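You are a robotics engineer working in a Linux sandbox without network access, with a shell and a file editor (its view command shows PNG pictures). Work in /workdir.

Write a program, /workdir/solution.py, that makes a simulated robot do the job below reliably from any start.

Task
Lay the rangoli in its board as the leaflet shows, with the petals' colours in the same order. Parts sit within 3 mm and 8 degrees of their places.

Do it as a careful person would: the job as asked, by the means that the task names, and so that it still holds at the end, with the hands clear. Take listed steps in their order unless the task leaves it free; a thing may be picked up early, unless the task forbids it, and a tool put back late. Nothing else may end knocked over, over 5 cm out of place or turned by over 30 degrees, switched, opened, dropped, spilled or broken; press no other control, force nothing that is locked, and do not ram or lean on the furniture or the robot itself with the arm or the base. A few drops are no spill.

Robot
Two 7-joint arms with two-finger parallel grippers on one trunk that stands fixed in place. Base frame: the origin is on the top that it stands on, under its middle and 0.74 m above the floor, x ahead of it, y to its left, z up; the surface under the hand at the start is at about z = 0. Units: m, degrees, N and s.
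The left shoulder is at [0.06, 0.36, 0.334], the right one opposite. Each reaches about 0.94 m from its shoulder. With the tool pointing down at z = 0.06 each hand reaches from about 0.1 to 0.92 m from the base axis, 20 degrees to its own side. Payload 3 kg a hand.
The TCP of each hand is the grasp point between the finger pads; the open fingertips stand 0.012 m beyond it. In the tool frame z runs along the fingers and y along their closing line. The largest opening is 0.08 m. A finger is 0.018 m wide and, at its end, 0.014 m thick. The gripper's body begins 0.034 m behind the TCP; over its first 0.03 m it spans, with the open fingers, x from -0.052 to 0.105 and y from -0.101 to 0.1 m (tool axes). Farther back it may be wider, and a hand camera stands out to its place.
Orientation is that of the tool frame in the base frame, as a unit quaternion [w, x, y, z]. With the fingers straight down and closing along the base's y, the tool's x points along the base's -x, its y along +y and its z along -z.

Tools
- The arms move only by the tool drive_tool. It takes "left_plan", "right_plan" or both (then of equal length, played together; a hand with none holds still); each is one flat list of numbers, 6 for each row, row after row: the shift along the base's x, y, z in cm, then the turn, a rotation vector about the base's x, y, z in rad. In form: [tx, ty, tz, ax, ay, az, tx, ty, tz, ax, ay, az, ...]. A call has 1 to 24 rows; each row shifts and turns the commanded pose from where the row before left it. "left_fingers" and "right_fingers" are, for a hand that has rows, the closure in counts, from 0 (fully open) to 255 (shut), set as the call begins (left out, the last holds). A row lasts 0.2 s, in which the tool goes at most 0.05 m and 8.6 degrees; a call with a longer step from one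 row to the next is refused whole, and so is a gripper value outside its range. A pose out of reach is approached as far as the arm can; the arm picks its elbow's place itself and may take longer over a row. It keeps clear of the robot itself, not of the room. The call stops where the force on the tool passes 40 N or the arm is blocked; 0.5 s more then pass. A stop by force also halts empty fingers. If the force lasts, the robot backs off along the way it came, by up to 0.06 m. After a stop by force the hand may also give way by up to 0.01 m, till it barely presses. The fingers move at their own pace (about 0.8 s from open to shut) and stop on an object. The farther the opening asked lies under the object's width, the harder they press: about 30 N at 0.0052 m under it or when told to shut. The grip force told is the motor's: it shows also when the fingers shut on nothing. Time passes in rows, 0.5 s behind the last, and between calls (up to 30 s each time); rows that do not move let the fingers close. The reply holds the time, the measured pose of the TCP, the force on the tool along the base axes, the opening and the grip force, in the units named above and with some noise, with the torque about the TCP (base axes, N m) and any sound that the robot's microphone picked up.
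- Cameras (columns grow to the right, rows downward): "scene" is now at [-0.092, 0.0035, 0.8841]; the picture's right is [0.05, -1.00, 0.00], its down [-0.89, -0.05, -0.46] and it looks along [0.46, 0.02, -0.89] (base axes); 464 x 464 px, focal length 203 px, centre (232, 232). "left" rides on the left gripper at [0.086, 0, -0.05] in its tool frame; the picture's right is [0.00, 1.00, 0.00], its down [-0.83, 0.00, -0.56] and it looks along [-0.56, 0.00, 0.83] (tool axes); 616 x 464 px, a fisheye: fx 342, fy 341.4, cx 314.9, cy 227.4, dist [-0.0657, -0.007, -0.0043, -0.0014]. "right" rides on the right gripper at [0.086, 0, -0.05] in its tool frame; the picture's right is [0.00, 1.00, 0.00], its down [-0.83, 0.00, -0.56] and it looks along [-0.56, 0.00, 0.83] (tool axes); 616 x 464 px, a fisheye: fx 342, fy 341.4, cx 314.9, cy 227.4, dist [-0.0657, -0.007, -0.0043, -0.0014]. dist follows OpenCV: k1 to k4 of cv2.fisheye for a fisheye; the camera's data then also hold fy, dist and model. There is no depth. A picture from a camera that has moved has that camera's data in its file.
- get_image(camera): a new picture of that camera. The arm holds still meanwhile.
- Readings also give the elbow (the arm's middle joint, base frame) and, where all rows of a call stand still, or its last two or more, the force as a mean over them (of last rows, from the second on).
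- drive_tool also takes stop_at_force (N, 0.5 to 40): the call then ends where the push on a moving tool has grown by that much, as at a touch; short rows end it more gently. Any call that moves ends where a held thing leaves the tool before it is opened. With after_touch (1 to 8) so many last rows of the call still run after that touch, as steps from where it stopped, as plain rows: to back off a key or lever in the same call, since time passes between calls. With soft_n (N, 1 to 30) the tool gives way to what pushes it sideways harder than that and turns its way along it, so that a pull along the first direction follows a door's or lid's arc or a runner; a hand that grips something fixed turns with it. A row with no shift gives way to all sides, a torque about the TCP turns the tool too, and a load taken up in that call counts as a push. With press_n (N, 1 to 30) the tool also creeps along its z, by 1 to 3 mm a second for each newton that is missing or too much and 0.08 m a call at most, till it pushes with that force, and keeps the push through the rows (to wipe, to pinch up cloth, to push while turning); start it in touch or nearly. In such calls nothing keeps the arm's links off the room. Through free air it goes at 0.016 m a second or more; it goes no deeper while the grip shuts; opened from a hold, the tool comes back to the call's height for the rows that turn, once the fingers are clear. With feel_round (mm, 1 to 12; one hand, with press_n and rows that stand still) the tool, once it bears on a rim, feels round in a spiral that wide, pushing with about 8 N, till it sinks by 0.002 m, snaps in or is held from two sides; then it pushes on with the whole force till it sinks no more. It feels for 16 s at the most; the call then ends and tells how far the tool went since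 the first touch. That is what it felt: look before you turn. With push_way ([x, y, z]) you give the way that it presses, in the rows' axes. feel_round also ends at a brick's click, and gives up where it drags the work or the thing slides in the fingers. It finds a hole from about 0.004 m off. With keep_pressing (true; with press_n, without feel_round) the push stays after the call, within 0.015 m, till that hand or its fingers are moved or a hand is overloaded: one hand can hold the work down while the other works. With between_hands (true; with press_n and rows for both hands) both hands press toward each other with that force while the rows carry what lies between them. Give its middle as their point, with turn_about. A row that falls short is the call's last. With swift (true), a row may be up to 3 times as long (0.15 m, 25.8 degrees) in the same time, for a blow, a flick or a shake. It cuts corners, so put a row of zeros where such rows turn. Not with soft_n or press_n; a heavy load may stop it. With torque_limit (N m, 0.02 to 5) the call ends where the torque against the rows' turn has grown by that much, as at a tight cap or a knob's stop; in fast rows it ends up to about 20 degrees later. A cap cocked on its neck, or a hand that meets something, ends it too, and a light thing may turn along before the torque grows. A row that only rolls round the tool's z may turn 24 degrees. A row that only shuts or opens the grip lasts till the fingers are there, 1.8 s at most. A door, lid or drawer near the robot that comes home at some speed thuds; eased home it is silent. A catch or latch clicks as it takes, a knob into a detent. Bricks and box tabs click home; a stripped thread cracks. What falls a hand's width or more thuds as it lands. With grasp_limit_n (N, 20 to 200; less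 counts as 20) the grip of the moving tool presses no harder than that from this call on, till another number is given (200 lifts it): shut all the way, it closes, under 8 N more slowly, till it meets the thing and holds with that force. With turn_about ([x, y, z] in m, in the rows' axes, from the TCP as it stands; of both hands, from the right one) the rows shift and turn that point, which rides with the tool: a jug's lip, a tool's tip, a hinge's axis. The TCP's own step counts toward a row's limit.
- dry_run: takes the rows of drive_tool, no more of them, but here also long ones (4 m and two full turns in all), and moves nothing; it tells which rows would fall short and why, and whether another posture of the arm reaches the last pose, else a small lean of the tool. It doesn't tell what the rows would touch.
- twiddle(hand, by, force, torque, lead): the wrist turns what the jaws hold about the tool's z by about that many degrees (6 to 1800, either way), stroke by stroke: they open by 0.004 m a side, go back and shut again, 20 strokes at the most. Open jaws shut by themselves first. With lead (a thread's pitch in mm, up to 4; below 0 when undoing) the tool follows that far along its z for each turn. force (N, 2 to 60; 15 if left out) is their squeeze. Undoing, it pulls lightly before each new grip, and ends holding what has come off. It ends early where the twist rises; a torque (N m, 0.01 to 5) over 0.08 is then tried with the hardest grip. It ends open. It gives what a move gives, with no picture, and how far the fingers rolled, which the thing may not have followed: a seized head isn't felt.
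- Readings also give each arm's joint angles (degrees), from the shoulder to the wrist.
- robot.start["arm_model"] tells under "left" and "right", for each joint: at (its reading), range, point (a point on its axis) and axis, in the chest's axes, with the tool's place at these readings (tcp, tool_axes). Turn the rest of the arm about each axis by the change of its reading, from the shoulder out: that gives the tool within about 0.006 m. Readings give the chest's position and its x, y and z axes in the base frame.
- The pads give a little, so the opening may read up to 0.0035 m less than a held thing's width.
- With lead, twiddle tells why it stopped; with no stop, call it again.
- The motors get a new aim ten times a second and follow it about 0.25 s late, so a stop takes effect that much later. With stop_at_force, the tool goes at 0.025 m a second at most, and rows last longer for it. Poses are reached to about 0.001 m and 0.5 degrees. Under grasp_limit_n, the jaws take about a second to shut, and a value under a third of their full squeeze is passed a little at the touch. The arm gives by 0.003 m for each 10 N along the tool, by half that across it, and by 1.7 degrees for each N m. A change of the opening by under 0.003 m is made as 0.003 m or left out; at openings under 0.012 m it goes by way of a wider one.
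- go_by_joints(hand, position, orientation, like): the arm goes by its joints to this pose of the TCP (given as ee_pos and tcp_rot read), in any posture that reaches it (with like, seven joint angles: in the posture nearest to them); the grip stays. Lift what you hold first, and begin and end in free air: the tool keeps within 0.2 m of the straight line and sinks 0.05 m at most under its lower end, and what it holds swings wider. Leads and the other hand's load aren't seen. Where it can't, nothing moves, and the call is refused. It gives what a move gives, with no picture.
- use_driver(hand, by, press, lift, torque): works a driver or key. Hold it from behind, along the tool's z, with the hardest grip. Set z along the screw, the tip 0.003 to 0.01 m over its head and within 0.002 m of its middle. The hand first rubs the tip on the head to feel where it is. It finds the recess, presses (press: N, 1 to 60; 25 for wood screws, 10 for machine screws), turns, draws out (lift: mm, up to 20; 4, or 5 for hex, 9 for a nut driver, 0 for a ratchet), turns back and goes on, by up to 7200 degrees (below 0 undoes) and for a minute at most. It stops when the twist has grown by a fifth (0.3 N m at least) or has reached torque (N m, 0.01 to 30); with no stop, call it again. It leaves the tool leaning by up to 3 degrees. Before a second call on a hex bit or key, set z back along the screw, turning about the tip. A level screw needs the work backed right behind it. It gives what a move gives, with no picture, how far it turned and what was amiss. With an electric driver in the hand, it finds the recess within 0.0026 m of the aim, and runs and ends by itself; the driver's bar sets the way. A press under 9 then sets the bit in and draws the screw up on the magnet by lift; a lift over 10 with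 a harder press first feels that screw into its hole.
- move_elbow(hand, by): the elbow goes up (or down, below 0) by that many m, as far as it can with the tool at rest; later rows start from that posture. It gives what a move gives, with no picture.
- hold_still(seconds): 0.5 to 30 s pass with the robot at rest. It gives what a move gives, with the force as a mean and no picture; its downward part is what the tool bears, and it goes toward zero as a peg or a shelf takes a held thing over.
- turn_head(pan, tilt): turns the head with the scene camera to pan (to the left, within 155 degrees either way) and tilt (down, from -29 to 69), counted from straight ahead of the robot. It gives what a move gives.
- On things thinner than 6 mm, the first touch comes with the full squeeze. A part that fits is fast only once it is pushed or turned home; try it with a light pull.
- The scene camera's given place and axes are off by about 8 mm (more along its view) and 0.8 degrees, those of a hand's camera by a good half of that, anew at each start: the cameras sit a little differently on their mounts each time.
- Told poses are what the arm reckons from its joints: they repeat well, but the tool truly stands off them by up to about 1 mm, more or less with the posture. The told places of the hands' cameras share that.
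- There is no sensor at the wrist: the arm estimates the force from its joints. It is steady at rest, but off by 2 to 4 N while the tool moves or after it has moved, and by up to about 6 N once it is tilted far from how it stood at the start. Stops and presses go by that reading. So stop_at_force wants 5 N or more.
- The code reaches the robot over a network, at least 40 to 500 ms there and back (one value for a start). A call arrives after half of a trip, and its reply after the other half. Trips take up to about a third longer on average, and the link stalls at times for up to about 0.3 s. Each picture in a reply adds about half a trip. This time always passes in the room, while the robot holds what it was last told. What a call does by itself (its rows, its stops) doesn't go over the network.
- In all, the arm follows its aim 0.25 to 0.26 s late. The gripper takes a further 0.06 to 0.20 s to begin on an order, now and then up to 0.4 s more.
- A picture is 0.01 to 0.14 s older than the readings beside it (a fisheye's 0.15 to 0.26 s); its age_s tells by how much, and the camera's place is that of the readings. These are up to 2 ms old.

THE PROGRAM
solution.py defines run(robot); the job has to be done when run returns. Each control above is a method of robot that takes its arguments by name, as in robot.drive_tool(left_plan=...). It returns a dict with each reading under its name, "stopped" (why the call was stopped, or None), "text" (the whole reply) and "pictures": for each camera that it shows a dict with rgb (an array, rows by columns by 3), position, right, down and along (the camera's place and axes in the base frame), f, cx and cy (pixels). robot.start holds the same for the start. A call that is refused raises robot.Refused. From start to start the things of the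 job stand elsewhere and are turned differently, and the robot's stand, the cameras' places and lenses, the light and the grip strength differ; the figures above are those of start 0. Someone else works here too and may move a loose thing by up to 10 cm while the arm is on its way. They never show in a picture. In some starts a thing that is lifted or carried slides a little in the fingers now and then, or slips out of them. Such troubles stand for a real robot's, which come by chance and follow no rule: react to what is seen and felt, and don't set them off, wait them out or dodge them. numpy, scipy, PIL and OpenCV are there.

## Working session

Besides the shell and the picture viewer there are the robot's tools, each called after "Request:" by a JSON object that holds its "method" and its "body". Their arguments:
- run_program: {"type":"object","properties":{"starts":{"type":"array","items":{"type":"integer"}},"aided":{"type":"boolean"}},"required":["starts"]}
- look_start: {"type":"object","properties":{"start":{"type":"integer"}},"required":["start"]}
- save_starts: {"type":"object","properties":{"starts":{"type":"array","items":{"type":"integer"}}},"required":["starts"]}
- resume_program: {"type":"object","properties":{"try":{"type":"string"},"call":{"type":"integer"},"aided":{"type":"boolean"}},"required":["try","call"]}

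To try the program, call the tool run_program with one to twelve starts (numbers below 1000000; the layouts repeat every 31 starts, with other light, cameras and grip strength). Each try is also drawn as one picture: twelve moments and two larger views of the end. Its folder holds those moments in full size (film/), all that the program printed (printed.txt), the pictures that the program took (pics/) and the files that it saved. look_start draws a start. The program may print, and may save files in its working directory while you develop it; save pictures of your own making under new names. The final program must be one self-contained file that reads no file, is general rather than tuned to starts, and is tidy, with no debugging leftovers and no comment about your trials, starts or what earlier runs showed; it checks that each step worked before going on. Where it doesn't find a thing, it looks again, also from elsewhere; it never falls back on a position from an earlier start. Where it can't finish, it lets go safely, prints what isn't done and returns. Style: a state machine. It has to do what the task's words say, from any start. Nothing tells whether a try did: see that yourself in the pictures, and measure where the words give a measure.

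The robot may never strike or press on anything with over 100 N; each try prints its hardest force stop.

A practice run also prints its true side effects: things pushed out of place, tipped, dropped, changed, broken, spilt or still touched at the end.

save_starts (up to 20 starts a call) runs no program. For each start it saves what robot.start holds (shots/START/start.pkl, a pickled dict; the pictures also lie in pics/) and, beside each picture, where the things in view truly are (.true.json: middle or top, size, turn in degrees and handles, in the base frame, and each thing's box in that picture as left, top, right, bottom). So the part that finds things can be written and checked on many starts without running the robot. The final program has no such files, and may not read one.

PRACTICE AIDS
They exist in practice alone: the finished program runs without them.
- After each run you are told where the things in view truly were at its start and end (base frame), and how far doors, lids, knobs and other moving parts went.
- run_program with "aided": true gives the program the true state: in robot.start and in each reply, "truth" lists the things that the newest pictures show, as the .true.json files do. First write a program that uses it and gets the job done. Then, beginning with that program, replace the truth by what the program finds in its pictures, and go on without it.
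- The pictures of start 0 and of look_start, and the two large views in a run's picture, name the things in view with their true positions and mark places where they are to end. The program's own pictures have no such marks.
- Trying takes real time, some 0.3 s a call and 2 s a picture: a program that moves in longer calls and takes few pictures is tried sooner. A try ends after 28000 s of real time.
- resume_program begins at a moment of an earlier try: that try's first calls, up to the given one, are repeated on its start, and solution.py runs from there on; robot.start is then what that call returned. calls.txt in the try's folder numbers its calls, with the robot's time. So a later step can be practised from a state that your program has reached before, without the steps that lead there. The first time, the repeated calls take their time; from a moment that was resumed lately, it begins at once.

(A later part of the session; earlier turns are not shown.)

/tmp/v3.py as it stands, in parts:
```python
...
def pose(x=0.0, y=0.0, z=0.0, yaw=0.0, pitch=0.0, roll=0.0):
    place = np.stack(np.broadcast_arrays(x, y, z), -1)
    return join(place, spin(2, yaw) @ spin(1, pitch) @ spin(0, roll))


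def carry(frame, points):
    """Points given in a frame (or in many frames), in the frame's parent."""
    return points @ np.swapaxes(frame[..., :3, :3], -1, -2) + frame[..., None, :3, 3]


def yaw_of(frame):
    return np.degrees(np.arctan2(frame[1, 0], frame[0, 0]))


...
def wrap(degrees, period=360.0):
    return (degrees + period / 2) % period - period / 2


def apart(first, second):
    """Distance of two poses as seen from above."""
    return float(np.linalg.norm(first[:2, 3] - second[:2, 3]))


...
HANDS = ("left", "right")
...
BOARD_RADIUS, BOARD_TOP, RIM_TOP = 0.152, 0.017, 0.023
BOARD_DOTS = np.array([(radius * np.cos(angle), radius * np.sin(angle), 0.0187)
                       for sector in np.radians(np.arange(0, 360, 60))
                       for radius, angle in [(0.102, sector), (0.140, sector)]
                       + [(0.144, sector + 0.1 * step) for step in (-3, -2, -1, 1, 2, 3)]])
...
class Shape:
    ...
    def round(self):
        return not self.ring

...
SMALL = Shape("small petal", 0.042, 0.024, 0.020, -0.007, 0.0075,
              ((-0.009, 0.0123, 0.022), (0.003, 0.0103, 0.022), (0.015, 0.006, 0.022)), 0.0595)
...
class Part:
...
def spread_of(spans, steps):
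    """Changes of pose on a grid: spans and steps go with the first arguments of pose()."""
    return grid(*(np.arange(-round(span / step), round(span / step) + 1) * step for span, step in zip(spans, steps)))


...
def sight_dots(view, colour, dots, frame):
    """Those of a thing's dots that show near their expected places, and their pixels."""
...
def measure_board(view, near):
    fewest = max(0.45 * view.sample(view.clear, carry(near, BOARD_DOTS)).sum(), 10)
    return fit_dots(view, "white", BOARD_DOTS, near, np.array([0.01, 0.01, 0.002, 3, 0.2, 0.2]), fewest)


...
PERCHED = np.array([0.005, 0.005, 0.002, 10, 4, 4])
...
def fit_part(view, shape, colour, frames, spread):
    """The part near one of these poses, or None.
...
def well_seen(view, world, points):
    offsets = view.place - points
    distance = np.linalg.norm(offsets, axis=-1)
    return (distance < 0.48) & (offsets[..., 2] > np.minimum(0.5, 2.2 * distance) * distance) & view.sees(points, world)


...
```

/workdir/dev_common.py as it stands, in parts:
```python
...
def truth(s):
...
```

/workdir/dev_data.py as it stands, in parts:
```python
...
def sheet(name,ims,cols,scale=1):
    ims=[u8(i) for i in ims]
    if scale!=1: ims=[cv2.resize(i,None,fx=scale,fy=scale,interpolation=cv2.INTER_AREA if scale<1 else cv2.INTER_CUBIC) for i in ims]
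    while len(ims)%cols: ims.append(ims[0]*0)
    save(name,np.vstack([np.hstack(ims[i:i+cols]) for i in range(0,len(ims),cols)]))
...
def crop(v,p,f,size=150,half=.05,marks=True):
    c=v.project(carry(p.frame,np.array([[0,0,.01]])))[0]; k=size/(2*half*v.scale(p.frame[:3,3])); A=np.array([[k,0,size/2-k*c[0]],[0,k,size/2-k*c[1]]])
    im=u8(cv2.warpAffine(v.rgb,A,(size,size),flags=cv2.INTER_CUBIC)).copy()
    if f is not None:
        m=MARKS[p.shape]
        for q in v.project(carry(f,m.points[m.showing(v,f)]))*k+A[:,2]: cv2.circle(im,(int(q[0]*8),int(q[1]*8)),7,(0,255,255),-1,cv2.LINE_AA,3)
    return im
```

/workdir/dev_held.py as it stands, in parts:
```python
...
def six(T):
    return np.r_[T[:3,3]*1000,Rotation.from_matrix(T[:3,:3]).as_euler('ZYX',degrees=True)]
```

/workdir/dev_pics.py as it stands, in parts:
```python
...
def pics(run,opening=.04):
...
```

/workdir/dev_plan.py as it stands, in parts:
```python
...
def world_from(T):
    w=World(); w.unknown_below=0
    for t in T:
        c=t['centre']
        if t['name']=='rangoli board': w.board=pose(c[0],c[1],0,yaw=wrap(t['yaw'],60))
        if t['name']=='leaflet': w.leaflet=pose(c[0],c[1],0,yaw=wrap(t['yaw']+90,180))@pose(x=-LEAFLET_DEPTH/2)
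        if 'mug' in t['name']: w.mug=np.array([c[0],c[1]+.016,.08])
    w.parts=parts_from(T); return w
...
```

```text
truly, at the end (base frame, m): rangoli board middle [0.326, -0.22, 0.012], turned 90.0 degrees; small yellow petal middle [0.326, -0.28, 0.027], turned -90.0 degrees; small green petal middle [0.326, -0.161, 0.027], turned 89.0 degrees; small yellow petal middle [0.275, -0.189, 0.027], turned 150.0 degrees; small green petal middle [0.274, -0.25, 0.027], turned -150.0 degrees; small yellow petal middle [0.378, -0.191, 0.027], turned 30.0 degrees; small green petal middle [0.378, -0.25, 0.027], turned -30.0 degrees; large pink petal middle [0.379, -0.311, 0.027], turned -60.0 degrees; large orange petal middle [0.22, -0.219, 0.027], turned -180.0 degrees; large blue petal middle [0.273, -0.311, 0.027], turned -120.0 degrees; large pink petal middle [0.274, -0.128, 0.027], turned 120.0 degrees; large orange petal middle [0.431, -0.221, 0.027], turned 0.0 degrees; large blue petal middle [0.379, -0.129, 0.027], turned 60.0 degrees; lamp dish middle [0.326, -0.22, 0.027], turned -169.0 degrees; tea light middle [0.326, -0.22, 0.048], turned 62.0 degrees
The leaflet's petals, anticlockwise: green, yellow, green, yellow, green, yellow, orange, blue, pink, orange, blue, pink
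To be laid: red lamp dish, white tea light, green small petal, green small petal, green small petal, yellow small petal, yellow small petal, orange large petal, blue large petal, pink large petal, orange large petal, blue large petal, yellow small petal, pink large petal
Laid: the red lamp dish in the middle
The white tea light has been set aside for a better grip
Laid: the white tea light in the middle
Laid: the yellow small petal at 60 degrees
Laid: the green small petal at 0 degrees
Laid: the green small petal at 120 degrees
Laid: the yellow small petal at 180 degrees
The green small petal has been set aside for a better grip
Laid: the green small petal at -120 degrees
The yellow small petal has been set aside for a better grip
Laid: the yellow small petal at -60 degrees
Laid: the blue large petal at 90 degrees
Laid: the orange large petal at 30 degrees
Laid: the pink large petal at 150 degrees
Laid: the pink large petal at -30 degrees
The blue large petal has been set aside for a better grip
Laid: the blue large petal at -90 degrees
The orange large petal has been set aside for a better grip
Laid: the orange large petal at -150 degrees
The rangoli is laid

start 50: the program ran to its end; ended at 536 s after 304 calls; force stops 0; side effects: none; picture: runs/025_start50/film.png
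truly, at the start (base frame, m): rangoli board middle [0.38, -0.011, 0.012], turned -87.0 degrees; small yellow petal middle [0.319, -0.209, 0.01], turned -111.0 degrees; small green petal middle [0.251, -0.45, 0.01], turned -92.0 degrees; small yellow petal middle [0.301, -0.272, 0.01], turned -57.0 degrees; small green petal middle [0.48, -0.337, 0.01], turned 94.0 degrees; small yellow petal middle [0.31, -0.338, 0.01], turned 141.0 degrees; small green petal middle [0.348, -0.431, 0.01], turned -116.0 degrees; large pink petal middle [0.34, 0.332, 0.01], turned 58.0 degrees; large orange petal middle [0.151, -0.06, 0.01], turned -116.0 degrees; large blue petal middle [0.398, 0.207, 0.01], turned 117.0 degrees; large pink petal middle [0.249, 0.235, 0.01], turned 71.0 degrees; large orange petal middle [0.568, 0.28, 0.01], turned 77.0 degrees; large blue petal middle [0.108, 0.126, 0.01], turned 97.0 degrees; lamp dish middle [0.425, -0.31, 0.01], turned 89.0 degrees; tea light middle [0.44, -0.445, 0.017], turned 100.0 degrees; leaflet middle [0.672, -0.012, 0.133], turned -93.0 degrees
truly, at the end (base frame, m): rangoli board middle [0.38, -0.011, 0.012], turned -87.0 degrees; small yellow petal middle [0.383, -0.071, 0.027], turned -88.0 degrees; small green petal middle [0.331, -0.042, 0.027], turned -148.0 degrees; small yellow petal middle [0.431, 0.021, 0.027], turned 33.0 degrees; small green petal middle [0.377, 0.049, 0.027], turned 92.0 degrees; small yellow petal middle [0.328, 0.016, 0.027], turned 152.0 degrees; small green petal middle [0.433, -0.038, 0.027], turned -27.0 degrees; large pink petal middle [0.436, -0.1, 0.027], turned -58.0 degrees; large orange petal middle [0.275, -0.015, 0.027], turned -177.0 degrees; large blue petal middle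 [0.428, 0.082, 0.027], turned 63.0 degrees; large pink petal middle [0.324, 0.078, 0.027], turned 123.0 degrees; large orange petal middle [0.486, -0.005, 0.027], turned 2.0 degrees; large blue petal middle [0.332, -0.104, 0.027], turned -117.0 degrees; lamp dish middle [0.38, -0.01, 0.027], turned 107.0 degrees; tea light middle [0.38, -0.011, 0.048], turned 162.0 degrees; blue mould cover middle [0.285, -1.02, 0.011], turned -90.0 degrees
The leaflet's petals, anticlockwise: green, yellow, green, yellow, green, yellow, orange, blue, pink, orange, blue, pink
To be laid: green small petal, red lamp dish, white tea light, green small petal, green small petal, yellow small petal, yellow small petal, yellow small petal, orange large petal, blue large petal, orange large petal, blue large petal, pink large petal, pink large petal
Laid: the red lamp dish in the middle
Laid: the white tea light in the middle
Laid: the green small petal at 120 degrees
Laid: the yellow small petal at -60 degrees
Laid: the yellow small petal at 60 degrees
Laid: the yellow small petal at 180 degrees
Laid: the green small petal at 0 degrees
Laid: the green small petal at -120 degrees
Laid: the blue large petal at 90 degrees
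Laid: the pink large petal at 150 degrees
Laid: the pink large petal at -30 degrees
Laid: the orange large petal at 30 degrees
Laid: the blue large petal at -90 degrees
The orange large petal has been set aside for a better grip
Laid: the orange large petal at -150 degrees
The rangoli is laid

start 51: the program ran to its end; ended at 542 s after 330 calls; force stops 0; side effects: none; picture: runs/025_start51/film.png
truly, at the start (base frame, m): rangoli board middle [0.365, -0.05, 0.012], turned -90.0 degrees; small yellow petal middle [0.481, -0.32, 0.01], turned -130.0 degrees; small green petal middle [0.089, -0.191, 0.01], turned -88.0 degrees; small yellow petal middle [0.434, -0.446, 0.01], turned 51.0 degrees; small green petal middle [0.33, -0.284, 0.01], turned 27.0 degrees; small yellow petal middle [0.182, -0.242, 0.01], turned -139.0 degrees; small green petal middle [0.154, -0.165, 0.01], turned -168.0 degrees; large pink petal middle [0.159, 0.245, 0.01], turned -70.0 degrees; large orange petal middle [0.254, 0.174, 0.01], turned 101.0 degrees; large blue petal middle [0.505, 0.407, 0.01], turned 87.0 degrees; large pink petal middle [0.562, 0.271, 0.01], turned 22.0 degrees; large orange petal middle [0.34, 0.201, 0.01], turned 83.0 degrees; large blue petal middle [0.37, 0.352, 0.01], turned 58.0 degrees; lamp dish middle [0.377, -0.372, 0.01], turned 14.0 degrees; tea light middle [0.545, -0.325, 0.017], turned -170.0 degrees; leaflet middle [0.657, -0.039, 0.133], turned -90.0 degrees
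truly, at the end (base frame, m): rangoli board middle [0.365, -0.05, 0.012], turned -90.0 degrees; small yellow petal middle [0.364, -0.109, 0.027], turned -90.0 degrees; small green petal middle [0.365, 0.008, 0.027], turned 91.0 degrees; small yellow petal middle [0.416, -0.021, 0.027], turned 31.0 degrees; small green petal middle [0.417, -0.08, 0.027], turned -30.0 degrees; small yellow petal middle [0.314, -0.02, 0.027], turned 150.0 degrees; small green petal middle [0.314, -0.08, 0.027], turned -150.0 degrees; large pink petal middle [0.313, 0.041, 0.027], turned 120.0 degrees; large orange petal middle [0.26, -0.05, 0.027], turned -180.0 degrees; large blue petal middle [0.418, 0.042, 0.027], turned 60.0 degrees; large pink petal middle [0.418, -0.141, 0.027], turned -60.0 degrees; large orange petal middle [0.471, -0.05, 0.027], turned 1.0 degrees; large blue petal middle [0.312, -0.142, 0.027], turned -120.0 degrees; lamp dish middle [0.365, -0.05, 0.027], turned 26.0 degrees; tea light middle [0.365, -0.05, 0.048], turned -121.0 degrees; blue mould cover middle [0.285, -1.07, 0.011], turned -90.0 degrees
The leaflet's petals, anticlockwise: green, yellow, green, yellow, green, yellow, orange, blue, pink, orange, blue, pink
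To be laid: white tea light, yellow small petal, red lamp dish, green small petal, yellow small petal, yellow small petal, green small petal, green small petal, orange large petal, blue large petal, pink large petal, blue large petal, pink large petal, orange large petal
Laid: the red lamp dish in the middle
Laid: the white tea light in the middle
The yellow small petal has slipped out of the fingers
Laid: the yellow small petal at -60 degrees
Laid: the yellow small petal at 60 degrees
Laid: the green small petal at -120 degrees
The green small petal has caught on something
The green small petal has slid in the fingers
The green small petal has been set aside for a better grip
Laid: the green small petal at 0 degrees
Laid: the yellow small petal at 180 degrees
Laid: the green small petal at 120 degrees
Laid: the blue large petal at 90 degrees
Laid: the orange large petal at 30 degrees
Laid: the orange large petal at -150 degrees
Laid: the blue large petal at -90 degrees
The pink large petal has to be taken in another way
Laid: the pink large petal at -30 degrees
The pink large petal has been set aside for a better grip
Laid: the pink large petal at 150 degrees
The rangoli is laid

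start 52: the program ran to its end; ended at 753 s after 377 calls; force stops 0; side effects: none; picture: runs/025_start52/film.png
truly, at the start (base frame, m): rangoli board middle [0.365, -0.097, 0.012], turned 89.0 degrees; small yellow petal middle [0.288, -0.314, 0.01], turned -173.0 degrees; small yellow petal middle [0.409, -0.341, 0.01], turned 177.0 degrees; small green petal middle [0.295, -0.534, 0.01], turned -43.0 degrees; small green petal middle [0.37, -0.425, 0.01], turned -103.0 degrees; large pink petal middle [0.34, 0.157, 0.01], turned 65.0 degrees; large orange petal middle [0.131, 0.023, 0.01], turned -157.0 degrees; large blue petal middle [0.265, 0.388, 0.01], turned -172.0 degrees; large pink petal middle [0.473, 0.119, 0.01], turned -144.0 degrees; large orange petal middle [0.552, 0.22, 0.01], turned 102.0 degrees; large blue petal middle [0.31, 0.302, 0.01], turned 129.0 degrees; lamp dish middle [0.203, -0.316, 0.01], turned 96.0 degrees; enamel mug middle [0.68, 0.42, 0.04], turned -78.0 degrees; leaflet middle [0.636, -0.077, 0.133], turned -90.0 degrees; notebook middle [0.66, -0.64, 0.007], turned -107.0 degrees
truly, at the end (base frame, m): rangoli board middle [0.365, -0.097, 0.012], turned 89.0 degrees; small yellow petal middle [0.363, -0.157, 0.027], turned -92.0 degrees; small green petal middle [0.313, -0.126, 0.027], turned -152.0 degrees; small yellow petal middle [0.315, -0.066, 0.027], turned 148.0 degrees; small green petal middle [0.416, -0.128, 0.027], turned -32.0 degrees; small yellow petal middle [0.416, -0.069, 0.027], turned 29.0 degrees; small green petal middle [0.366, -0.039, 0.027], turned 89.0 degrees; large pink petal middle [0.416, -0.191, 0.027], turned -62.0 degrees; large orange petal middle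 [0.26, -0.094, 0.027], turned 178.0 degrees; large blue petal middle [0.31, -0.186, 0.027], turned -122.0 degrees; large pink petal middle [0.314, -0.005, 0.027], turned 118.0 degrees; large orange petal middle [0.47, -0.101, 0.027], turned -2.0 degrees; large blue petal middle [0.42, -0.008, 0.027], turned 59.0 degrees; lamp dish middle [0.365, -0.098, 0.027], turned -1.0 degrees; tea light middle [0.364, -0.098, 0.048], turned -61.0 degrees
The leaflet's petals, anticlockwise: green, yellow, green, yellow, green, yellow, orange, blue, pink, orange, blue, pink
To be laid: pink large petal, red lamp dish, white tea light, green small petal, green small petal, green small petal, yellow small petal, yellow small petal, orange large petal, yellow small petal, orange large petal, blue large petal, blue large petal, pink large petal
The red lamp dish has caught on something
Laid: the red lamp dish in the middle
The white tea light has to be taken in another way
Laid: the white tea light in the middle
Laid: the yellow small petal at -60 degrees
Laid: the yellow small petal at 180 degrees
Laid: the green small petal at 120 degrees
Laid: the green small petal at 0 degrees
Laid: the yellow small petal at 60 degrees
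The green small petal has been set aside for a better grip
The green small petal is not where it was
Laid: the green small petal at -120 degrees
Laid: the pink large petal at 150 degrees
Laid: the orange large petal at 30 degrees
The orange large petal has caught on something
Laid: the orange large petal at -150 degrees
Laid: the pink large petal at -30 degrees
Laid: the blue large petal at 90 degrees
The blue large petal has been set aside for a better grip
Laid: the blue large petal at -90 degrees
The rangoli is laid

start 53: the program ran to its end; ended at 536 s after 335 calls; force stops 0; side effects: none; picture: runs/025_start53/film.png
truly, at the start (base frame, m): rangoli board middle [0.385, 0.194, 0.012], turned -82.0 degrees; small yellow petal middle [0.146, -0.163, 0.01], turned 74.0 degrees; small green petal middle [0.157, 0.122, 0.01], turned 162.0 degrees; small yellow petal middle [0.293, -0.248, 0.01], turned -110.0 degrees; small green petal middle [0.498, -0.221, 0.01], turned 123.0 degrees; small yellow petal middle [0.348, -0.036, 0.01], turned -85.0 degrees; small green petal middle [0.193, -0.052, 0.01], turned 105.0 degrees; large pink petal middle [0.37, 0.457, 0.01], turned 22.0 degrees; large orange petal middle [0.463, 0.639, 0.01], turned -86.0 degrees; large blue petal middle [0.368, 0.582, 0.01], turned 121.0 degrees; large pink petal middle [0.269, 0.442, 0.01], turned -9.0 degrees; large blue petal middle [0.525, 0.491, 0.01], turned -176.0 degrees; lamp dish middle [0.498, -0.091, 0.01], turned -176.0 degrees; tea light middle [0.422, -0.12, 0.017], turned -160.0 degrees; leaflet middle [0.677, 0.175, 0.133], turned -88.0 degrees; enamel mug middle [0.68, 0.67, 0.04], turned -78.0 degrees
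truly, at the end (base frame, m): rangoli board middle [0.385, 0.194, 0.012], turned -82.0 degrees; small yellow petal middle [0.433, 0.231, 0.027], turned 38.0 degrees; small green petal middle [0.339, 0.158, 0.027], turned -142.0 degrees; small yellow petal middle [0.331, 0.217, 0.027], turned 158.0 degrees; small green petal middle [0.377, 0.254, 0.027], turned 98.0 degrees; small yellow petal middle [0.394, 0.135, 0.027], turned -82.0 degrees; small green petal middle [0.441, 0.172, 0.027], turned -21.0 degrees; large pink petal middle [0.451, 0.111, 0.027], turned -52.0 degrees; large orange petal middle [0.49, 0.209, 0.027], turned 8.0 degrees; large blue petal middle [0.346, 0.097, 0.027], turned -112.0 degrees; large pink petal middle [0.32, 0.277, 0.027], turned 128.0 degrees; large orange petal middle [0.281, 0.18, 0.027], turned -172.0 degrees; large blue petal middle [0.424, 0.292, 0.027], turned 68.0 degrees; lamp dish middle [0.386, 0.194, 0.027], turned -146.0 degrees; tea light middle [0.386, 0.194, 0.048], turned -137.0 degrees; blue mould cover middle [0.285, -0.87, 0.011], turned -90.0 degrees
The leaflet's petals, anticlockwise: green, yellow, green, yellow, green, yellow, orange, blue, pink, orange, blue, pink
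To be laid: white tea light, green small petal, green small petal, yellow small petal, red lamp dish, yellow small petal, green small petal, yellow small petal, orange large petal, blue large petal, blue large petal, pink large petal, pink large petal, orange large petal
Laid: the red lamp dish in the middle
Laid: the white tea light in the middle
Laid: the green small petal at -120 degrees
Laid: the yellow small petal at -60 degrees
Laid: the green small petal at 120 degrees
Laid: the green small petal at 0 degrees
Laid: the yellow small petal at 60 degrees
Laid: the yellow small petal at 180 degrees
Laid: the orange large petal at 30 degrees
Laid: the blue large petal at 90 degrees
Laid: the blue large petal at -90 degrees
Laid: the pink large petal at -30 degrees
The pink large petal has been set aside for a better grip
Laid: the pink large petal at 150 degrees
The orange large petal has been set aside for a better grip
Laid: the orange large petal at -150 degrees
The rangoli is laid

start 54: the program ran to its end; ended at 739 s after 375 calls; force stops 0; side effects: none; picture: runs/025_start54/film.png
truly, at the start (base frame, m): rangoli board middle [0.323, -0.245, 0.012], turned 89.0 degrees; small yellow petal middle [0.469, -0.648, 0.01], turned 20.0 degrees; small green petal middle [0.361, -0.498, 0.01], turned -86.0 degrees; small yellow petal middle [0.468, -0.46, 0.01], turned 178.0 degrees; small green petal middle [0.261, -0.584, 0.01], turned 98.0 degrees; small yellow petal middle [0.365, -0.608, 0.01], turned -16.0 degrees; small green petal middle [0.281, -0.669, 0.01], turned -125.0 degrees; large pink petal middle [0.098, -0.038, 0.01], turned -171.0 degrees; large orange petal middle [0.42, 0.007, 0.01], turned 37.0 degrees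; large blue petal middle [0.561, 0.025, 0.01], turned 138.0 degrees; large pink petal middle [0.438, 0.154, 0.01], turned -102.0 degrees; large orange petal middle [0.304, 0.24, 0.01], turned 29.0 degrees; large blue petal middle [0.259, 0.147, 0.01], turned -39.0 degrees; lamp dish middle [0.072, -0.536, 0.01], turned -2.0 degrees; tea light middle [0.303, -0.458, 0.017], turned -51.0 degrees; leaflet middle [0.656, -0.25, 0.133], turned -91.0 degrees
truly, at the end (base frame, m): rangoli board middle [0.323, -0.245, 0.012], turned 89.0 degrees; small yellow petal middle [0.375, -0.216, 0.027], turned 29.0 degrees; small green petal middle [0.324, -0.185, 0.027], turned 89.0 degrees; small yellow petal middle [0.272, -0.214, 0.027], turned 149.0 degrees; small green petal middle [0.272, -0.273, 0.027], turned -150.0 degrees; small yellow petal middle [0.322, -0.304, 0.027], turned -91.0 degrees; small green petal middle [0.374, -0.275, 0.027], turned -31.0 degrees; large pink petal middle [0.374, -0.337, 0.027], turned -61.0 degrees; large orange petal middle [0.429, -0.246, 0.027], turned -1.0 degrees; large blue petal middle [0.377, -0.155, 0.027], turned 59.0 degrees; large pink petal middle [0.272, -0.153, 0.027], turned 119.0 degrees; large orange petal middle [0.218, -0.244, 0.027], turned 179.0 degrees; large blue petal middle [0.269, -0.335, 0.027], turned -121.0 degrees; lamp dish middle [0.324, -0.244, 0.027], turned 156.0 degrees; tea light middle [0.324, -0.244, 0.048], turned -157.0 degrees
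The leaflet's petals, anticlockwise: green, yellow, green, yellow, green, yellow, orange, blue, pink, orange, blue, pink
To be laid: yellow small petal, yellow small petal, red lamp dish, white tea light, green small petal, green small petal, green small petal, yellow small petal, orange large petal, pink large petal, blue large petal, blue large petal, pink large petal, orange large petal
Laid: the red lamp dish in the middle
The white tea light has been set aside for a better grip
The board has been moved
Laid: the white tea light in the middle
The board has been moved
Laid: the yellow small petal at 60 degrees
Laid: the green small petal at 0 degrees
Laid: the green small petal at 120 degrees
Laid: the yellow small petal at -60 degrees
Laid: the yellow small petal at 180 degrees
The green small petal has been set aside for a better grip
The board has been moved
Laid: the green small petal at -120 degrees
Laid: the blue large petal at 90 degrees
Laid: the orange large petal at 30 degrees
Laid: the pink large petal at 150 degrees
Laid: the orange large petal at -150 degrees
Laid: the blue large petal at -90 degrees
The pink large petal has been set aside for a better grip
Laid: the pink large petal at -30 degrees
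The board has been moved
The rangoli is laid
```

```bash
cd /workdir; cat dev_pics.py; ls runs/025_start54 runs/025_start54/pics | head -30; head -c 900 runs/025_start54/pics/$(ls runs/025_start54/pics | grep json | sed -n 10p)
```

```text
"""views of a run from its saved pictures (no log needed)"""
from dev_held import *
import json
from PIL import Image
MOUNT=join(CAMERA_ON_TOOL,np.array([[0,1,0],[-np.cos(np.radians(34)),0,-np.sin(np.radians(34))],[-np.sin(np.radians(34)),0,np.cos(np.radians(34))]]).T)
def pics(run,opening=.04):
    s=int(run.split('start')[1]); w=world_from(truth(s%31)); V=[]
    for f in sorted(glob.glob(f'runs/{run}/pics/*.png')):
        i,c=os.path.basename(f)[:-4].split('_')[:2]
        if c not in HANDS or int(i)==0: continue
        p=json.load(open(f[:-4]+'.json')); p['rgb']=np.array(Image.open(f).convert('RGB'))
        v=View(p); v=View(p,c,v.told@np.linalg.inv(MOUNT),opening); v.i=int(i); V.append(v)
    for h in HANDS:
        seen=[(v,b) for v in [v for v in V if v.hand==h][:3] if (b:=locate_board(v,w.board,.08)) is not None]
        m,w.board=calibrate(seen,w.board); g=colour_gains(seen)
        for v in V:
            if v.hand==h: v.correct(m,g)
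    return w,V
runs/025_start54:
calls.txt
film
film.png
pics
printed.txt
solution.py

runs/025_start54/pics:
000_left.json
000_left.png
000_right.json
000_right.png
000_scene.json
000_scene.png
009_scene.json
009_scene.png
014_left.json
014_left.png
016_left.json
016_left.png
019_left.json
019_left.png
026_right.json
026_right.png
029_right.json
029_right.png
031_right.json
031_right.png
034_right.json
{"position": [0.3214, -0.24, 0.2213], "right": [-0.0582, 0.9983, 0.0014], "down": [0.985, 0.0572, 0.1627], "along": [0.1623, 0.0109, -0.9867], "f": 342.0, "cx": 314.9, "cy": 227.4, "fy": 341.4, "dist": [-0.0657, -0.007, -0.0043, -0.0014], "model": "fisheye", "age_s": 0.162}
```

View /workdir/runs/025_start54/film.png

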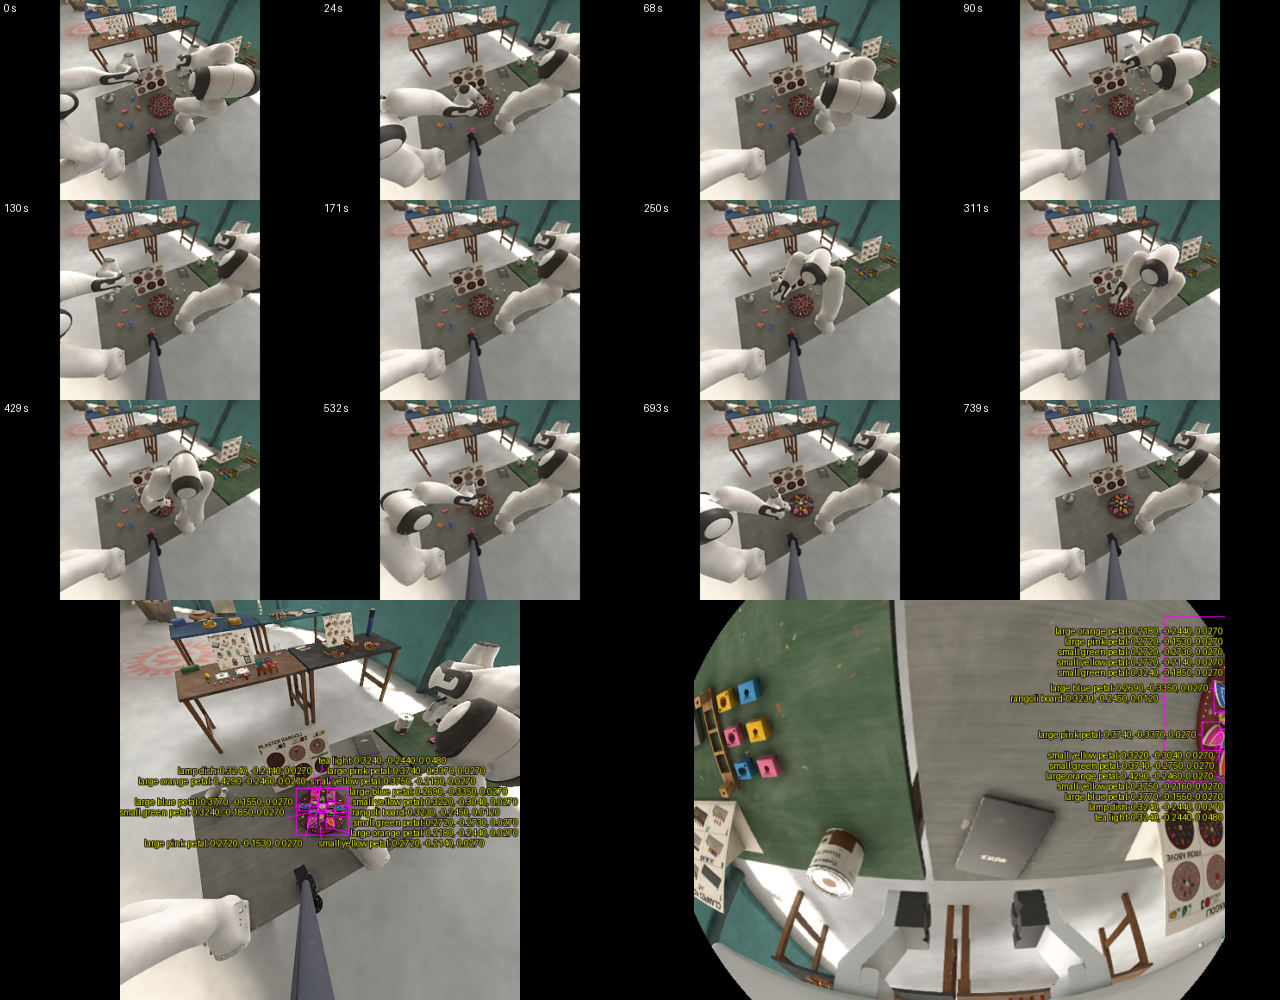

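```bash
cd /workdir; cat > dev_a.py <<'E'
from dev_pics import *
for run in sys.argv[1:]:
    w,V=pics(run); T=world_from(truth(int(run.split('start')[1])%31)).board
    print(run,'cal-true',six(np.linalg.inv(T)@w.board)[:4].round(1))
    for h in HANDS:
        vs=[v for v in V if v.hand==h]; print(h,'mount',six(np.linalg.inv(vs[0].told)@vs[0].frame).round(1))
        for k,v in enumerate(vs):
            if apart(v.tool,w.board)<BOARD_RADIUS or k<3:
                b=measure_board(v,w.board)
                if b is None: print('  ',v.i,None); continue
                e=np.abs(carry(b,BOARD_DOTS)-carry(w.board,BOARD_DOTS))[:,:2].max(); sl=.002+.016*np.linalg.norm(v.place-w.board[:3,3])
                if k<3 or e>.5*sl: print('  ',v.i,'yaw',round(yaw_of(v.tool)),'e %.1f/%.1f'%(e*1e3,sl*1e3),((b-T)[:3,3]*1e3).round(1),round(wrap(yaw_of(b)-yaw_of(T),60),2),len(sight_dots(v,'white',BOARD_DOTS,b)[0]))
E
python3 dev_a.py 025_start54
```

```text
025_start54 cal-true [ 0.2  1.5 -0.1 -0.8]
left mount [-1.6  3.4  0.2 -0.9 -0.  -0.1]
   14 yaw -67 e 5.7/6.8 [ 0.3 -0.6  0.2] 0.73 43
   16 yaw -7 e 5.8/6.0 [ 0.1 -0.7 -0.2] 0.71 35
   19 yaw 103 e 5.6/5.5 [ 0.2 -0.6  0. ] 0.72 33
   163 yaw 63 e 5.3/5.0 [ 0.7 -0.2  0. ] 0.72 25
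   170 yaw 63 e 5.6/5.0 [ 0.1 -0.6  0.3] 0.69 26
   292 yaw 28 e 5.1/4.5 [-0.2 -0.   0.2] 0.72 19
   298 yaw 30 e 5.2/4.5 [-0.2 -0.2  0.1] 0.69 24
   311 yaw 60 e 5.6/5.8 [ 0.9 -1.   0.4] 0.51 41
   317 yaw 59 e 6.1/5.8 [ 1.2 -1.1 -0. ] 0.7 40
   325 yaw 0 e 6.5/5.8 [ 0.2 -1.5 -0.1] 0.67 40
   332 yaw -1 e 6.6/5.8 [ 0.  -1.6  0.1] 0.69 40
   340 yaw -60 e 5.5/4.4 [ 1.1 -0.2  0.1] 0.77 21
   347 yaw -59 e 5.5/4.5 [ 0.7 -0.3  0.2] 0.75 22
   360 yaw 0 e 5.0/4.4 [-0.1  0.1  0.2] 0.72 21
   367 yaw 0 e 5.0/4.4 [0.1 0.  0.2] 0.71 22
   379 yaw 60 e 5.0/4.5 [-0.6  0.1  0.4] 0.71 21
   386 yaw 61 e 5.1/4.4 [-0.8  0.   0.3] 0.73 22
   408 yaw 120 e 6.2/4.5 [-0.6 -1.   0.3] 0.75 21
   414 yaw 119 e 5.9/4.5 [-0.8 -0.8  0.5] 0.74 23
right mount [-2.  -2.9 -6.   0.8  0.2  0. ]
   26 yaw 23 e 0.5/6.9 [-0.6  1.7 -0.2] -0.77 48
   29 yaw -97 e 0.6/6.1 [-1.1  1.1 -0.2] -0.81 45
   31 yaw -177 e 0.6/5.6 [0.  1.2 0.1] -0.84 34
   215 yaw -92 e 2.5/4.8 [-0.8 -0.1 -0.2] -0.39 29
   253 yaw 148 e 4.3/5.3 [-2.7 -2.8  0.8] -0.86 34
   259 yaw 147 e 4.1/5.3 [-2.7 -2.6  0.9] -0.88 40
```

```bash
cd /workdir; cat > dev_a.py <<'E'
from dev_pics import *
w,V=pics('025_start48'); ims=[]
w.board=w.board@pose(yaw=-60*round((yaw_of(w.board)+30)/60))
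F=w.board@pose(yaw=-60)@pose(x=SMALL.ring,z=BOARD_TOP); P=Part(SMALL,'yellow',F); print(F[:3,3])
for v in V:
    if v.i>=230 and np.linalg.norm(v.place-P.frame[:3,3])<.24 and well_seen(v,w,P.frame[:3,3][None])[0]:
        b=measure_board(v,w.board)
        if b is None: continue
        v.frame=w.board@np.linalg.inv(b)@v.frame
        p=fit_part(v,SMALL,'yellow',P.frame@pose(*spread_of((.007,.007,0,24),(.0035,.0035,1,12)).T),PERCHED)
        print(v.i,p and (six(np.linalg.inv(P.frame)@p.frame).round(1),round(p.sureness,2),round(p.seen_from,2)))
        im=crop(v,P,p and p.frame,180,.035); cv2.putText(im,str(v.i),(2,14),0,.5,(255,255,255)); ims.append(im)
sheet('t.png',ims,8)
E
python3 dev_a.py; tail -45 runs/025_start48/calls.txt | awk '{printf "%s:%s ",$1,$4}'
```

```text
[ 0.364 -0.31   0.017]
243 None
250 None
288 None
294 (array([ 1.5,  0. ,  1.4,  0.1, -5.9,  0.3]), np.float64(1.0), np.float64(0.16))
300 (array([-0.2,  0. ,  2. ,  0.2, -1.8, -0.1]), np.float64(1.0), np.float64(0.19))
308 (array([ 1. , -0.4,  1.9,  0.2, -5.6, -1.6]), np.float64(1.0), np.float64(0.14))
315 (array([ 1.1, -0.3,  1.8,  0.2, -5.5, -1.6]), np.float64(1.0), np.float64(0.14))
373 (array([ 0.5, -0.2,  2.7,  0.3, -4.1, -0.3]), np.float64(1.0), np.float64(0.15))
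379 (array([ 0.6, -0.1,  2.7,  0.1, -4.3, -0.2]), np.float64(1.0), np.float64(0.15))
406 None
412 (array([-0.7, -1.3,  0.1, -1.4, -4.4,  0.5]), np.float64(0.92), np.float64(0.19))
415 (array([ 0.7,  0. ,  1.8,  0.1, -4.4, -0.1]), np.float64(1.0), np.float64(0.19))
417 (array([-0.1,  0. ,  2. ,  0.2, -2. , -0.1]), np.float64(1.0), np.float64(0.19))
419 (array([ 0.6, -0.1,  1. , -1.2, -3.6,  0.7]), np.float64(0.96), np.float64(0.2))
421 (array([ 0.6, -0.1,  1.9,  0.4, -4. , -0.1]), np.float64(1.0), np.float64(0.2))
426 (array([ 1.2, -0.1,  1.6, -0.1, -5.5, -0.1]), np.float64(1.0), np.float64(0.15))
432 None
439 (array([-0.6,  0.2, -0.1,  0.1, -0.2, -0.2]), np.float64(1.0), np.float64(0.16))
444 (array([-0.7,  0.3, -0. , -0.2, -0.2, -0.1]), np.float64(1.0), np.float64(0.19))
446 (array([-0.5,  0.3,  0.5, -0.2, -0.6, -0.3]), np.float64(1.0), np.float64(0.18))
448 (array([-0.6,  0.5, -0.3, -0. , -0.1,  0.6]), np.float64(1.0), np.float64(0.2))
355:drive_tool 356:go_by_joints 357:get_image 358:dry_run 359:drive_tool 360:drive_tool 361:drive_tool 362:drive_tool 363:get_image 364:go_by_joints 365:get_image 366:go_by_joints 367:get_image 368:go_by_joints 369:get_image 370:go_by_joints 371:get_image 372:go_by_joints 373:go_by_joints 374:go_by_joints 375:go_by_joints 376:get_image 377:dry_run 378:drive_tool 379:drive_tool 380:drive_tool 381:go_by_joints 382:get_image 383:dry_run 384:drive_tool 385:drive_tool 386:drive_tool 387:drive_tool 388:get_image 389:go_by_joints 390:go_by_joints 391:go_by_joints 392:go_by_joints 393:get_image 394:go_by_joints 395:get_image 396:go_by_joints 397:get_image 398:go_by_joints 399:go_by_joints 
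```

View /workdir/pics/t.png

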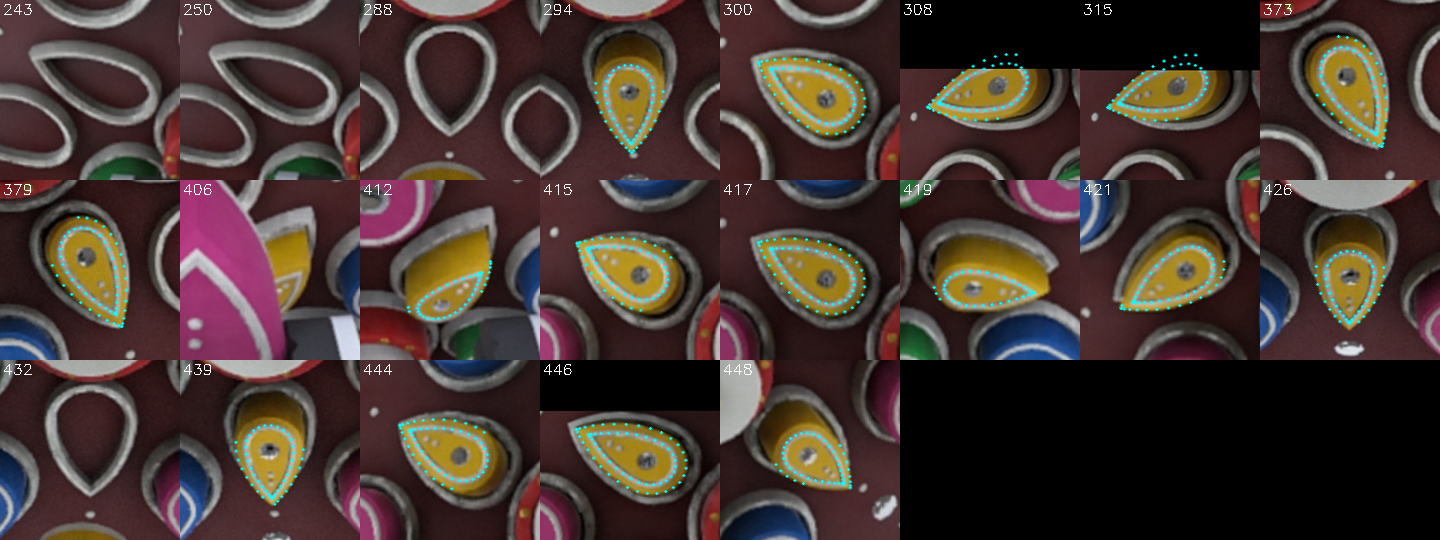

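```bash
cd /workdir; cat dev_catch.py | head -30; grep -h -B4 -A5 "has caught" runs/01[3-7]*/out.txt runs/02[0-4]*/out.txt 2>/dev/null | grep -E "held-true|has caught|SLID" | sed 's/  */ /g' | cut -c1-120 | head -90
```

```text
from dev_held import *
np.set_printoptions(precision=1,suppress=True,linewidth=200,sign=' ',floatmode='fixed')
for run in runs(*sys.argv[1:]):
    L=pickle.load(open(f'runs/{run}/log.pkl','rb')); tr=None
    for i,(n,kw,r) in enumerate(L):
        if isinstance(r,dict) and r.get('truth'): t=r['truth']; tr=(t['things'] if isinstance(t,dict) else t)
        if n=='drive_tool' and r['tag']=='lower' and 'stop_at_force' in kw:
            h=[h for h in HANDS if h+'_plan' in kw][0]; a=tool_of(L[i-1][2],h); b=tool_of(r,h)
            plan=np.reshape(kw[h+'_plan'],(-1,6)).sum(0); short=(b[2,3]-a[2,3])*1000-plan[2]*10
            if short>1.5 and b[2,3]>.03:
                p=min(parts_from(tr),key=lambda q:np.linalg.norm((q.frame-b)[:3,3]))
                print(run[4:],i,h[0],p,'tilt',round(180-lean_of(b)),'short %.1f z %.1f'%(short,b[2,3]*1000),r[h+'_contact_force'],(r['stopped'] or '')[11:17])
 held-true [-0.1 -2.7 1.5] lean 1.4 target-nominal [-0.6 0.2 -0.1]
 SLID [3.1 0.5 3. ] [-8.7 -1.3 0.9]
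The white tea light has caught on something
 held-true [-0.4 -1.2 2.4] lean 3.8 target-nominal [-0.6 0.8 0.2]
 SLID [-1.9 -0.5 0.8] [-7.8 -2.8 0.3]
 held-true [-0.8 -0.3 -0.1] -1.2 lean 0.1 target-nominal [ 0.3 -0.5 -0.1]
The green small petal has caught on something
 held-true [-0.2 -0.5 1.5] -0.8 lean 3.3 target-nominal [ 0.4 -0.4 -0.1]
 SLID [ 0.2 -0.6 -0.5] [-3.8 3.1 -1.4]
 held-true [ 0.6 6.5 15.9] 4.3 lean 0.9 target-nominal [ 0.3 -0.4 0. ]
 SLID [ 7.1 0.8 -2.5] [-4.8 0.8 0.3]
The yellow small petal has caught on something
 held-true [-1.1 0.4 4.7] 1.0 lean 6.5 target-nominal [ 0.2 -0.1 0. ]
 SLID [-7.7 -1.5 5.6] [ 4.1 -7.1 0.5]
 held-true [0.3 1. 0.2] -0.2 lean 0.6 target-nominal [-1.6 2. 0.3]
 SLID [ 0.1 -0.7 -0.4] [ 0.1 -0. 0.3]
The blue large petal has caught on something
 held-true [-0. 1.2 0.6] 0.2 lean 0.2 target-nominal [-1.4 2.2 -0.1]
 held-true [-0.1 -0.3 1. ] 0.0 lean 0.6 target-nominal [-0.5 0.3 0.1]
 SLID [ 0.1 -1.2 -0.9] [ 0.2 0.3 -0.2]
The pink large petal has caught on something
 held-true [ 0.6 -0.6 0.4] 0.1 lean 0.6 target-nominal [-0.4 0.2 -0.1]
 SLID [-1.2 -0.6 0.5] [-4.3 0.3 -0.7]
 held-true [-1.8 -0. 0.2] 0.9 lean 0.6 target-nominal [-0.7 0.2 0.3]
 SLID [0.2 1.2 0.1] [-0.2 -0.1 0.5]
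The pink large petal has caught on something
 held-true [-1.7 -0.5 -0.6] 0.4 lean 0.5 target-nominal [-0.6 0.2 0. ]
 SLID [ 0.7 -0.5 0.4] [0. 0.2 0.2]
 held-true [-0.8 -1.4 -0.6] 0.4 lean 1.0 target-nominal [-0.3 -0.6 -0.2]
 SLID [ 0.1 -0.1 1.2] [-0.9 0.5 0.9]
The yellow small petal has caught on something
 held-true [-1. -0.8 -0.6] 0.3 lean 2.4 target-nominal [-0.1 -0.5 -0.2]
 SLID [ 0.3 -0.4 0.2] [ 0.2 1.8 -0.1]
The yellow small petal has caught on something
 held-true [ 1.8 0.4 -0.8] 0.0 lean 0.2 target-nominal [ 1.1 -0.2 0.1]
The yellow small petal has caught on something
 held-true [ 1.3 0.9 -1. ] 0.0 lean 0.2 target-nominal [ 1.3 -0.2 0.3]
 held-true [ 1.2 0.6 -0.1] -0.0 lean 0.4 target-nominal [ 1.6 -0.2 0.1]
The orange large petal has caught on something
 held-true [ 0.6 -0.2 0. ] -0.0 lean 0.4 target-nominal [ 1.6 -0.1 0.3]
 held-true [1.3 0.4 1.3] 5.0 lean 1.8 target-nominal [0.7 0.4 0.4]
 SLID [ 1.3 0.8 -1.5] [-5.2 -1.6 0.5]
The green small petal has caught on something
 held-true [ 1.5 -0.9 5. ] 6.0 lean 10.2 target-nominal [ 0.1 -1. 1.8]
 SLID [-1. 1.1 -1.5] [-2. -8.3 0. ]
 held-true [1.1 0.1 1.9] 5.1 lean 1.3 target-nominal [0.6 0.4 0.1]
 SLID [ 1.1 1.7 -1.2] [-5.7 -1.4 0.1]
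The green small petal has caught on something
 held-true [-0.9 -3.1 2.7] 14.2 lean 7.6 target-nominal [-2.3 -1.8 -0.6]
 SLID [-3.5 0.8 0.7] [-7.8 -6.1 1.1]
 held-true [0.2 0.5 0.9] -0.6 lean 1.4 target-nominal [ 0.4 -0.7 0.1]
 SLID [ 0.7 0.5 -0.7] [0.3 0.3 1. ]
The yellow small petal has caught on something
 held-true [-0.4 -0.3 1.6] 0.7 lean 3.2 target-nominal [ 0.2 -0.3 0.2]
 SLID [-1.3 -0.7 -0.8] [-0.1 -3.3 -0.7]
The yellow small petal has caught on something
 held-true [-2.8 0.5 0.7] -3.0 lean 4.5 target-nominal [-0.6 -0.2 0.3]
 SLID [-0.5 -0. 0.2] [-0.4 -0.5 -1.3]
The yellow small petal has caught on something
 held-true [-3.2 0.6 0.6] -3.2 lean 4.5 target-nominal [-0.8 -0.1 0.3]
The yellow small petal has caught on something
 held-true [ 0.3 -2.8 0.7] 5.7 lean 0.2 target-nominal [-0.4 -1. 0.3]
The green small petal has caught on something
 held-true [-0. -2.6 0.5] 5.1 lean 0.3 target-nominal [-0.4 -1. 0. ]
The green small petal has caught on something
 held-true [ 0.6 -1.5 0.9] 3.9 lean 0.9 target-nominal [-0.4 -0.9 0.1]
 SLID [ 1.1 0.7 -0.7] [-3.8 -1. 0.5]
The green small petal has caught on something
 held-true [ 0.4 -2.7 2.7] 9.4 lean 6.6 target-nominal [-0.5 -0.8 0.5]
 SLID [-2.1 0.8 -1.2] [-6.3 -5.5 0.6]
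The green small petal has caught on something
 held-true [ 0.7 -1.8 1.1] 3.6 lean 0.8 target-nominal [-0.5 -0.8 0.2]
 SLID [ 0.3 0.2 -0.7] [-3.5 -0.5 0.3]
The green small petal has caught on something
 held-true [ 1.2 -1.8 1.4] 5.0 lean 1.6 target-nominal [-0.5 -0.9 0.3]
 SLID [-0.1 0.9 -1.1] [-1.2 -0.8 -0. ]
The green small petal has caught on something
 held-true [ 1.1 -1.4 1.6] 4.4 lean 1.4 target-nominal [-0.4 -0.7 0.4]
 SLID [ 1.1 0.1 -1.4] [-4.4 -1.6 0.8]
The green small petal has caught on something
 held-true [ 1.3 -1.7 2.5] 6.7 lean 5.3 target-nominal [-0.8 -1.5 1. ]
 SLID [-0.7 0.5 -0.6] [-2.1 -3.8 0.2]
 held-true [ 1.1 -2.1 0.6] 4.6 lean 1.2 target-nominal [-0.6 -1.1 -0. ]
 SLID [ 0.7 0.6 -0.9] [-3.6 -1. 0.4]
The green small petal has caught on something
 held-true [ 0.6 -1.1 1.6] 5.5 lean 3.3 target-nominal [-0.8 -0.6 0.2]
 SLID [-0.2 0.3 -0.9] [-1.7 -2.1 0.5]
The green small petal has caught on something
 held-true [ 0.5 -1.5 1.9] 4.5 lean 1.1 target-nominal [-0.9 -1.1 0.4]
 SLID [ 0.4 0.8 -1.3] [-3.9 -1.1 0.3]
```

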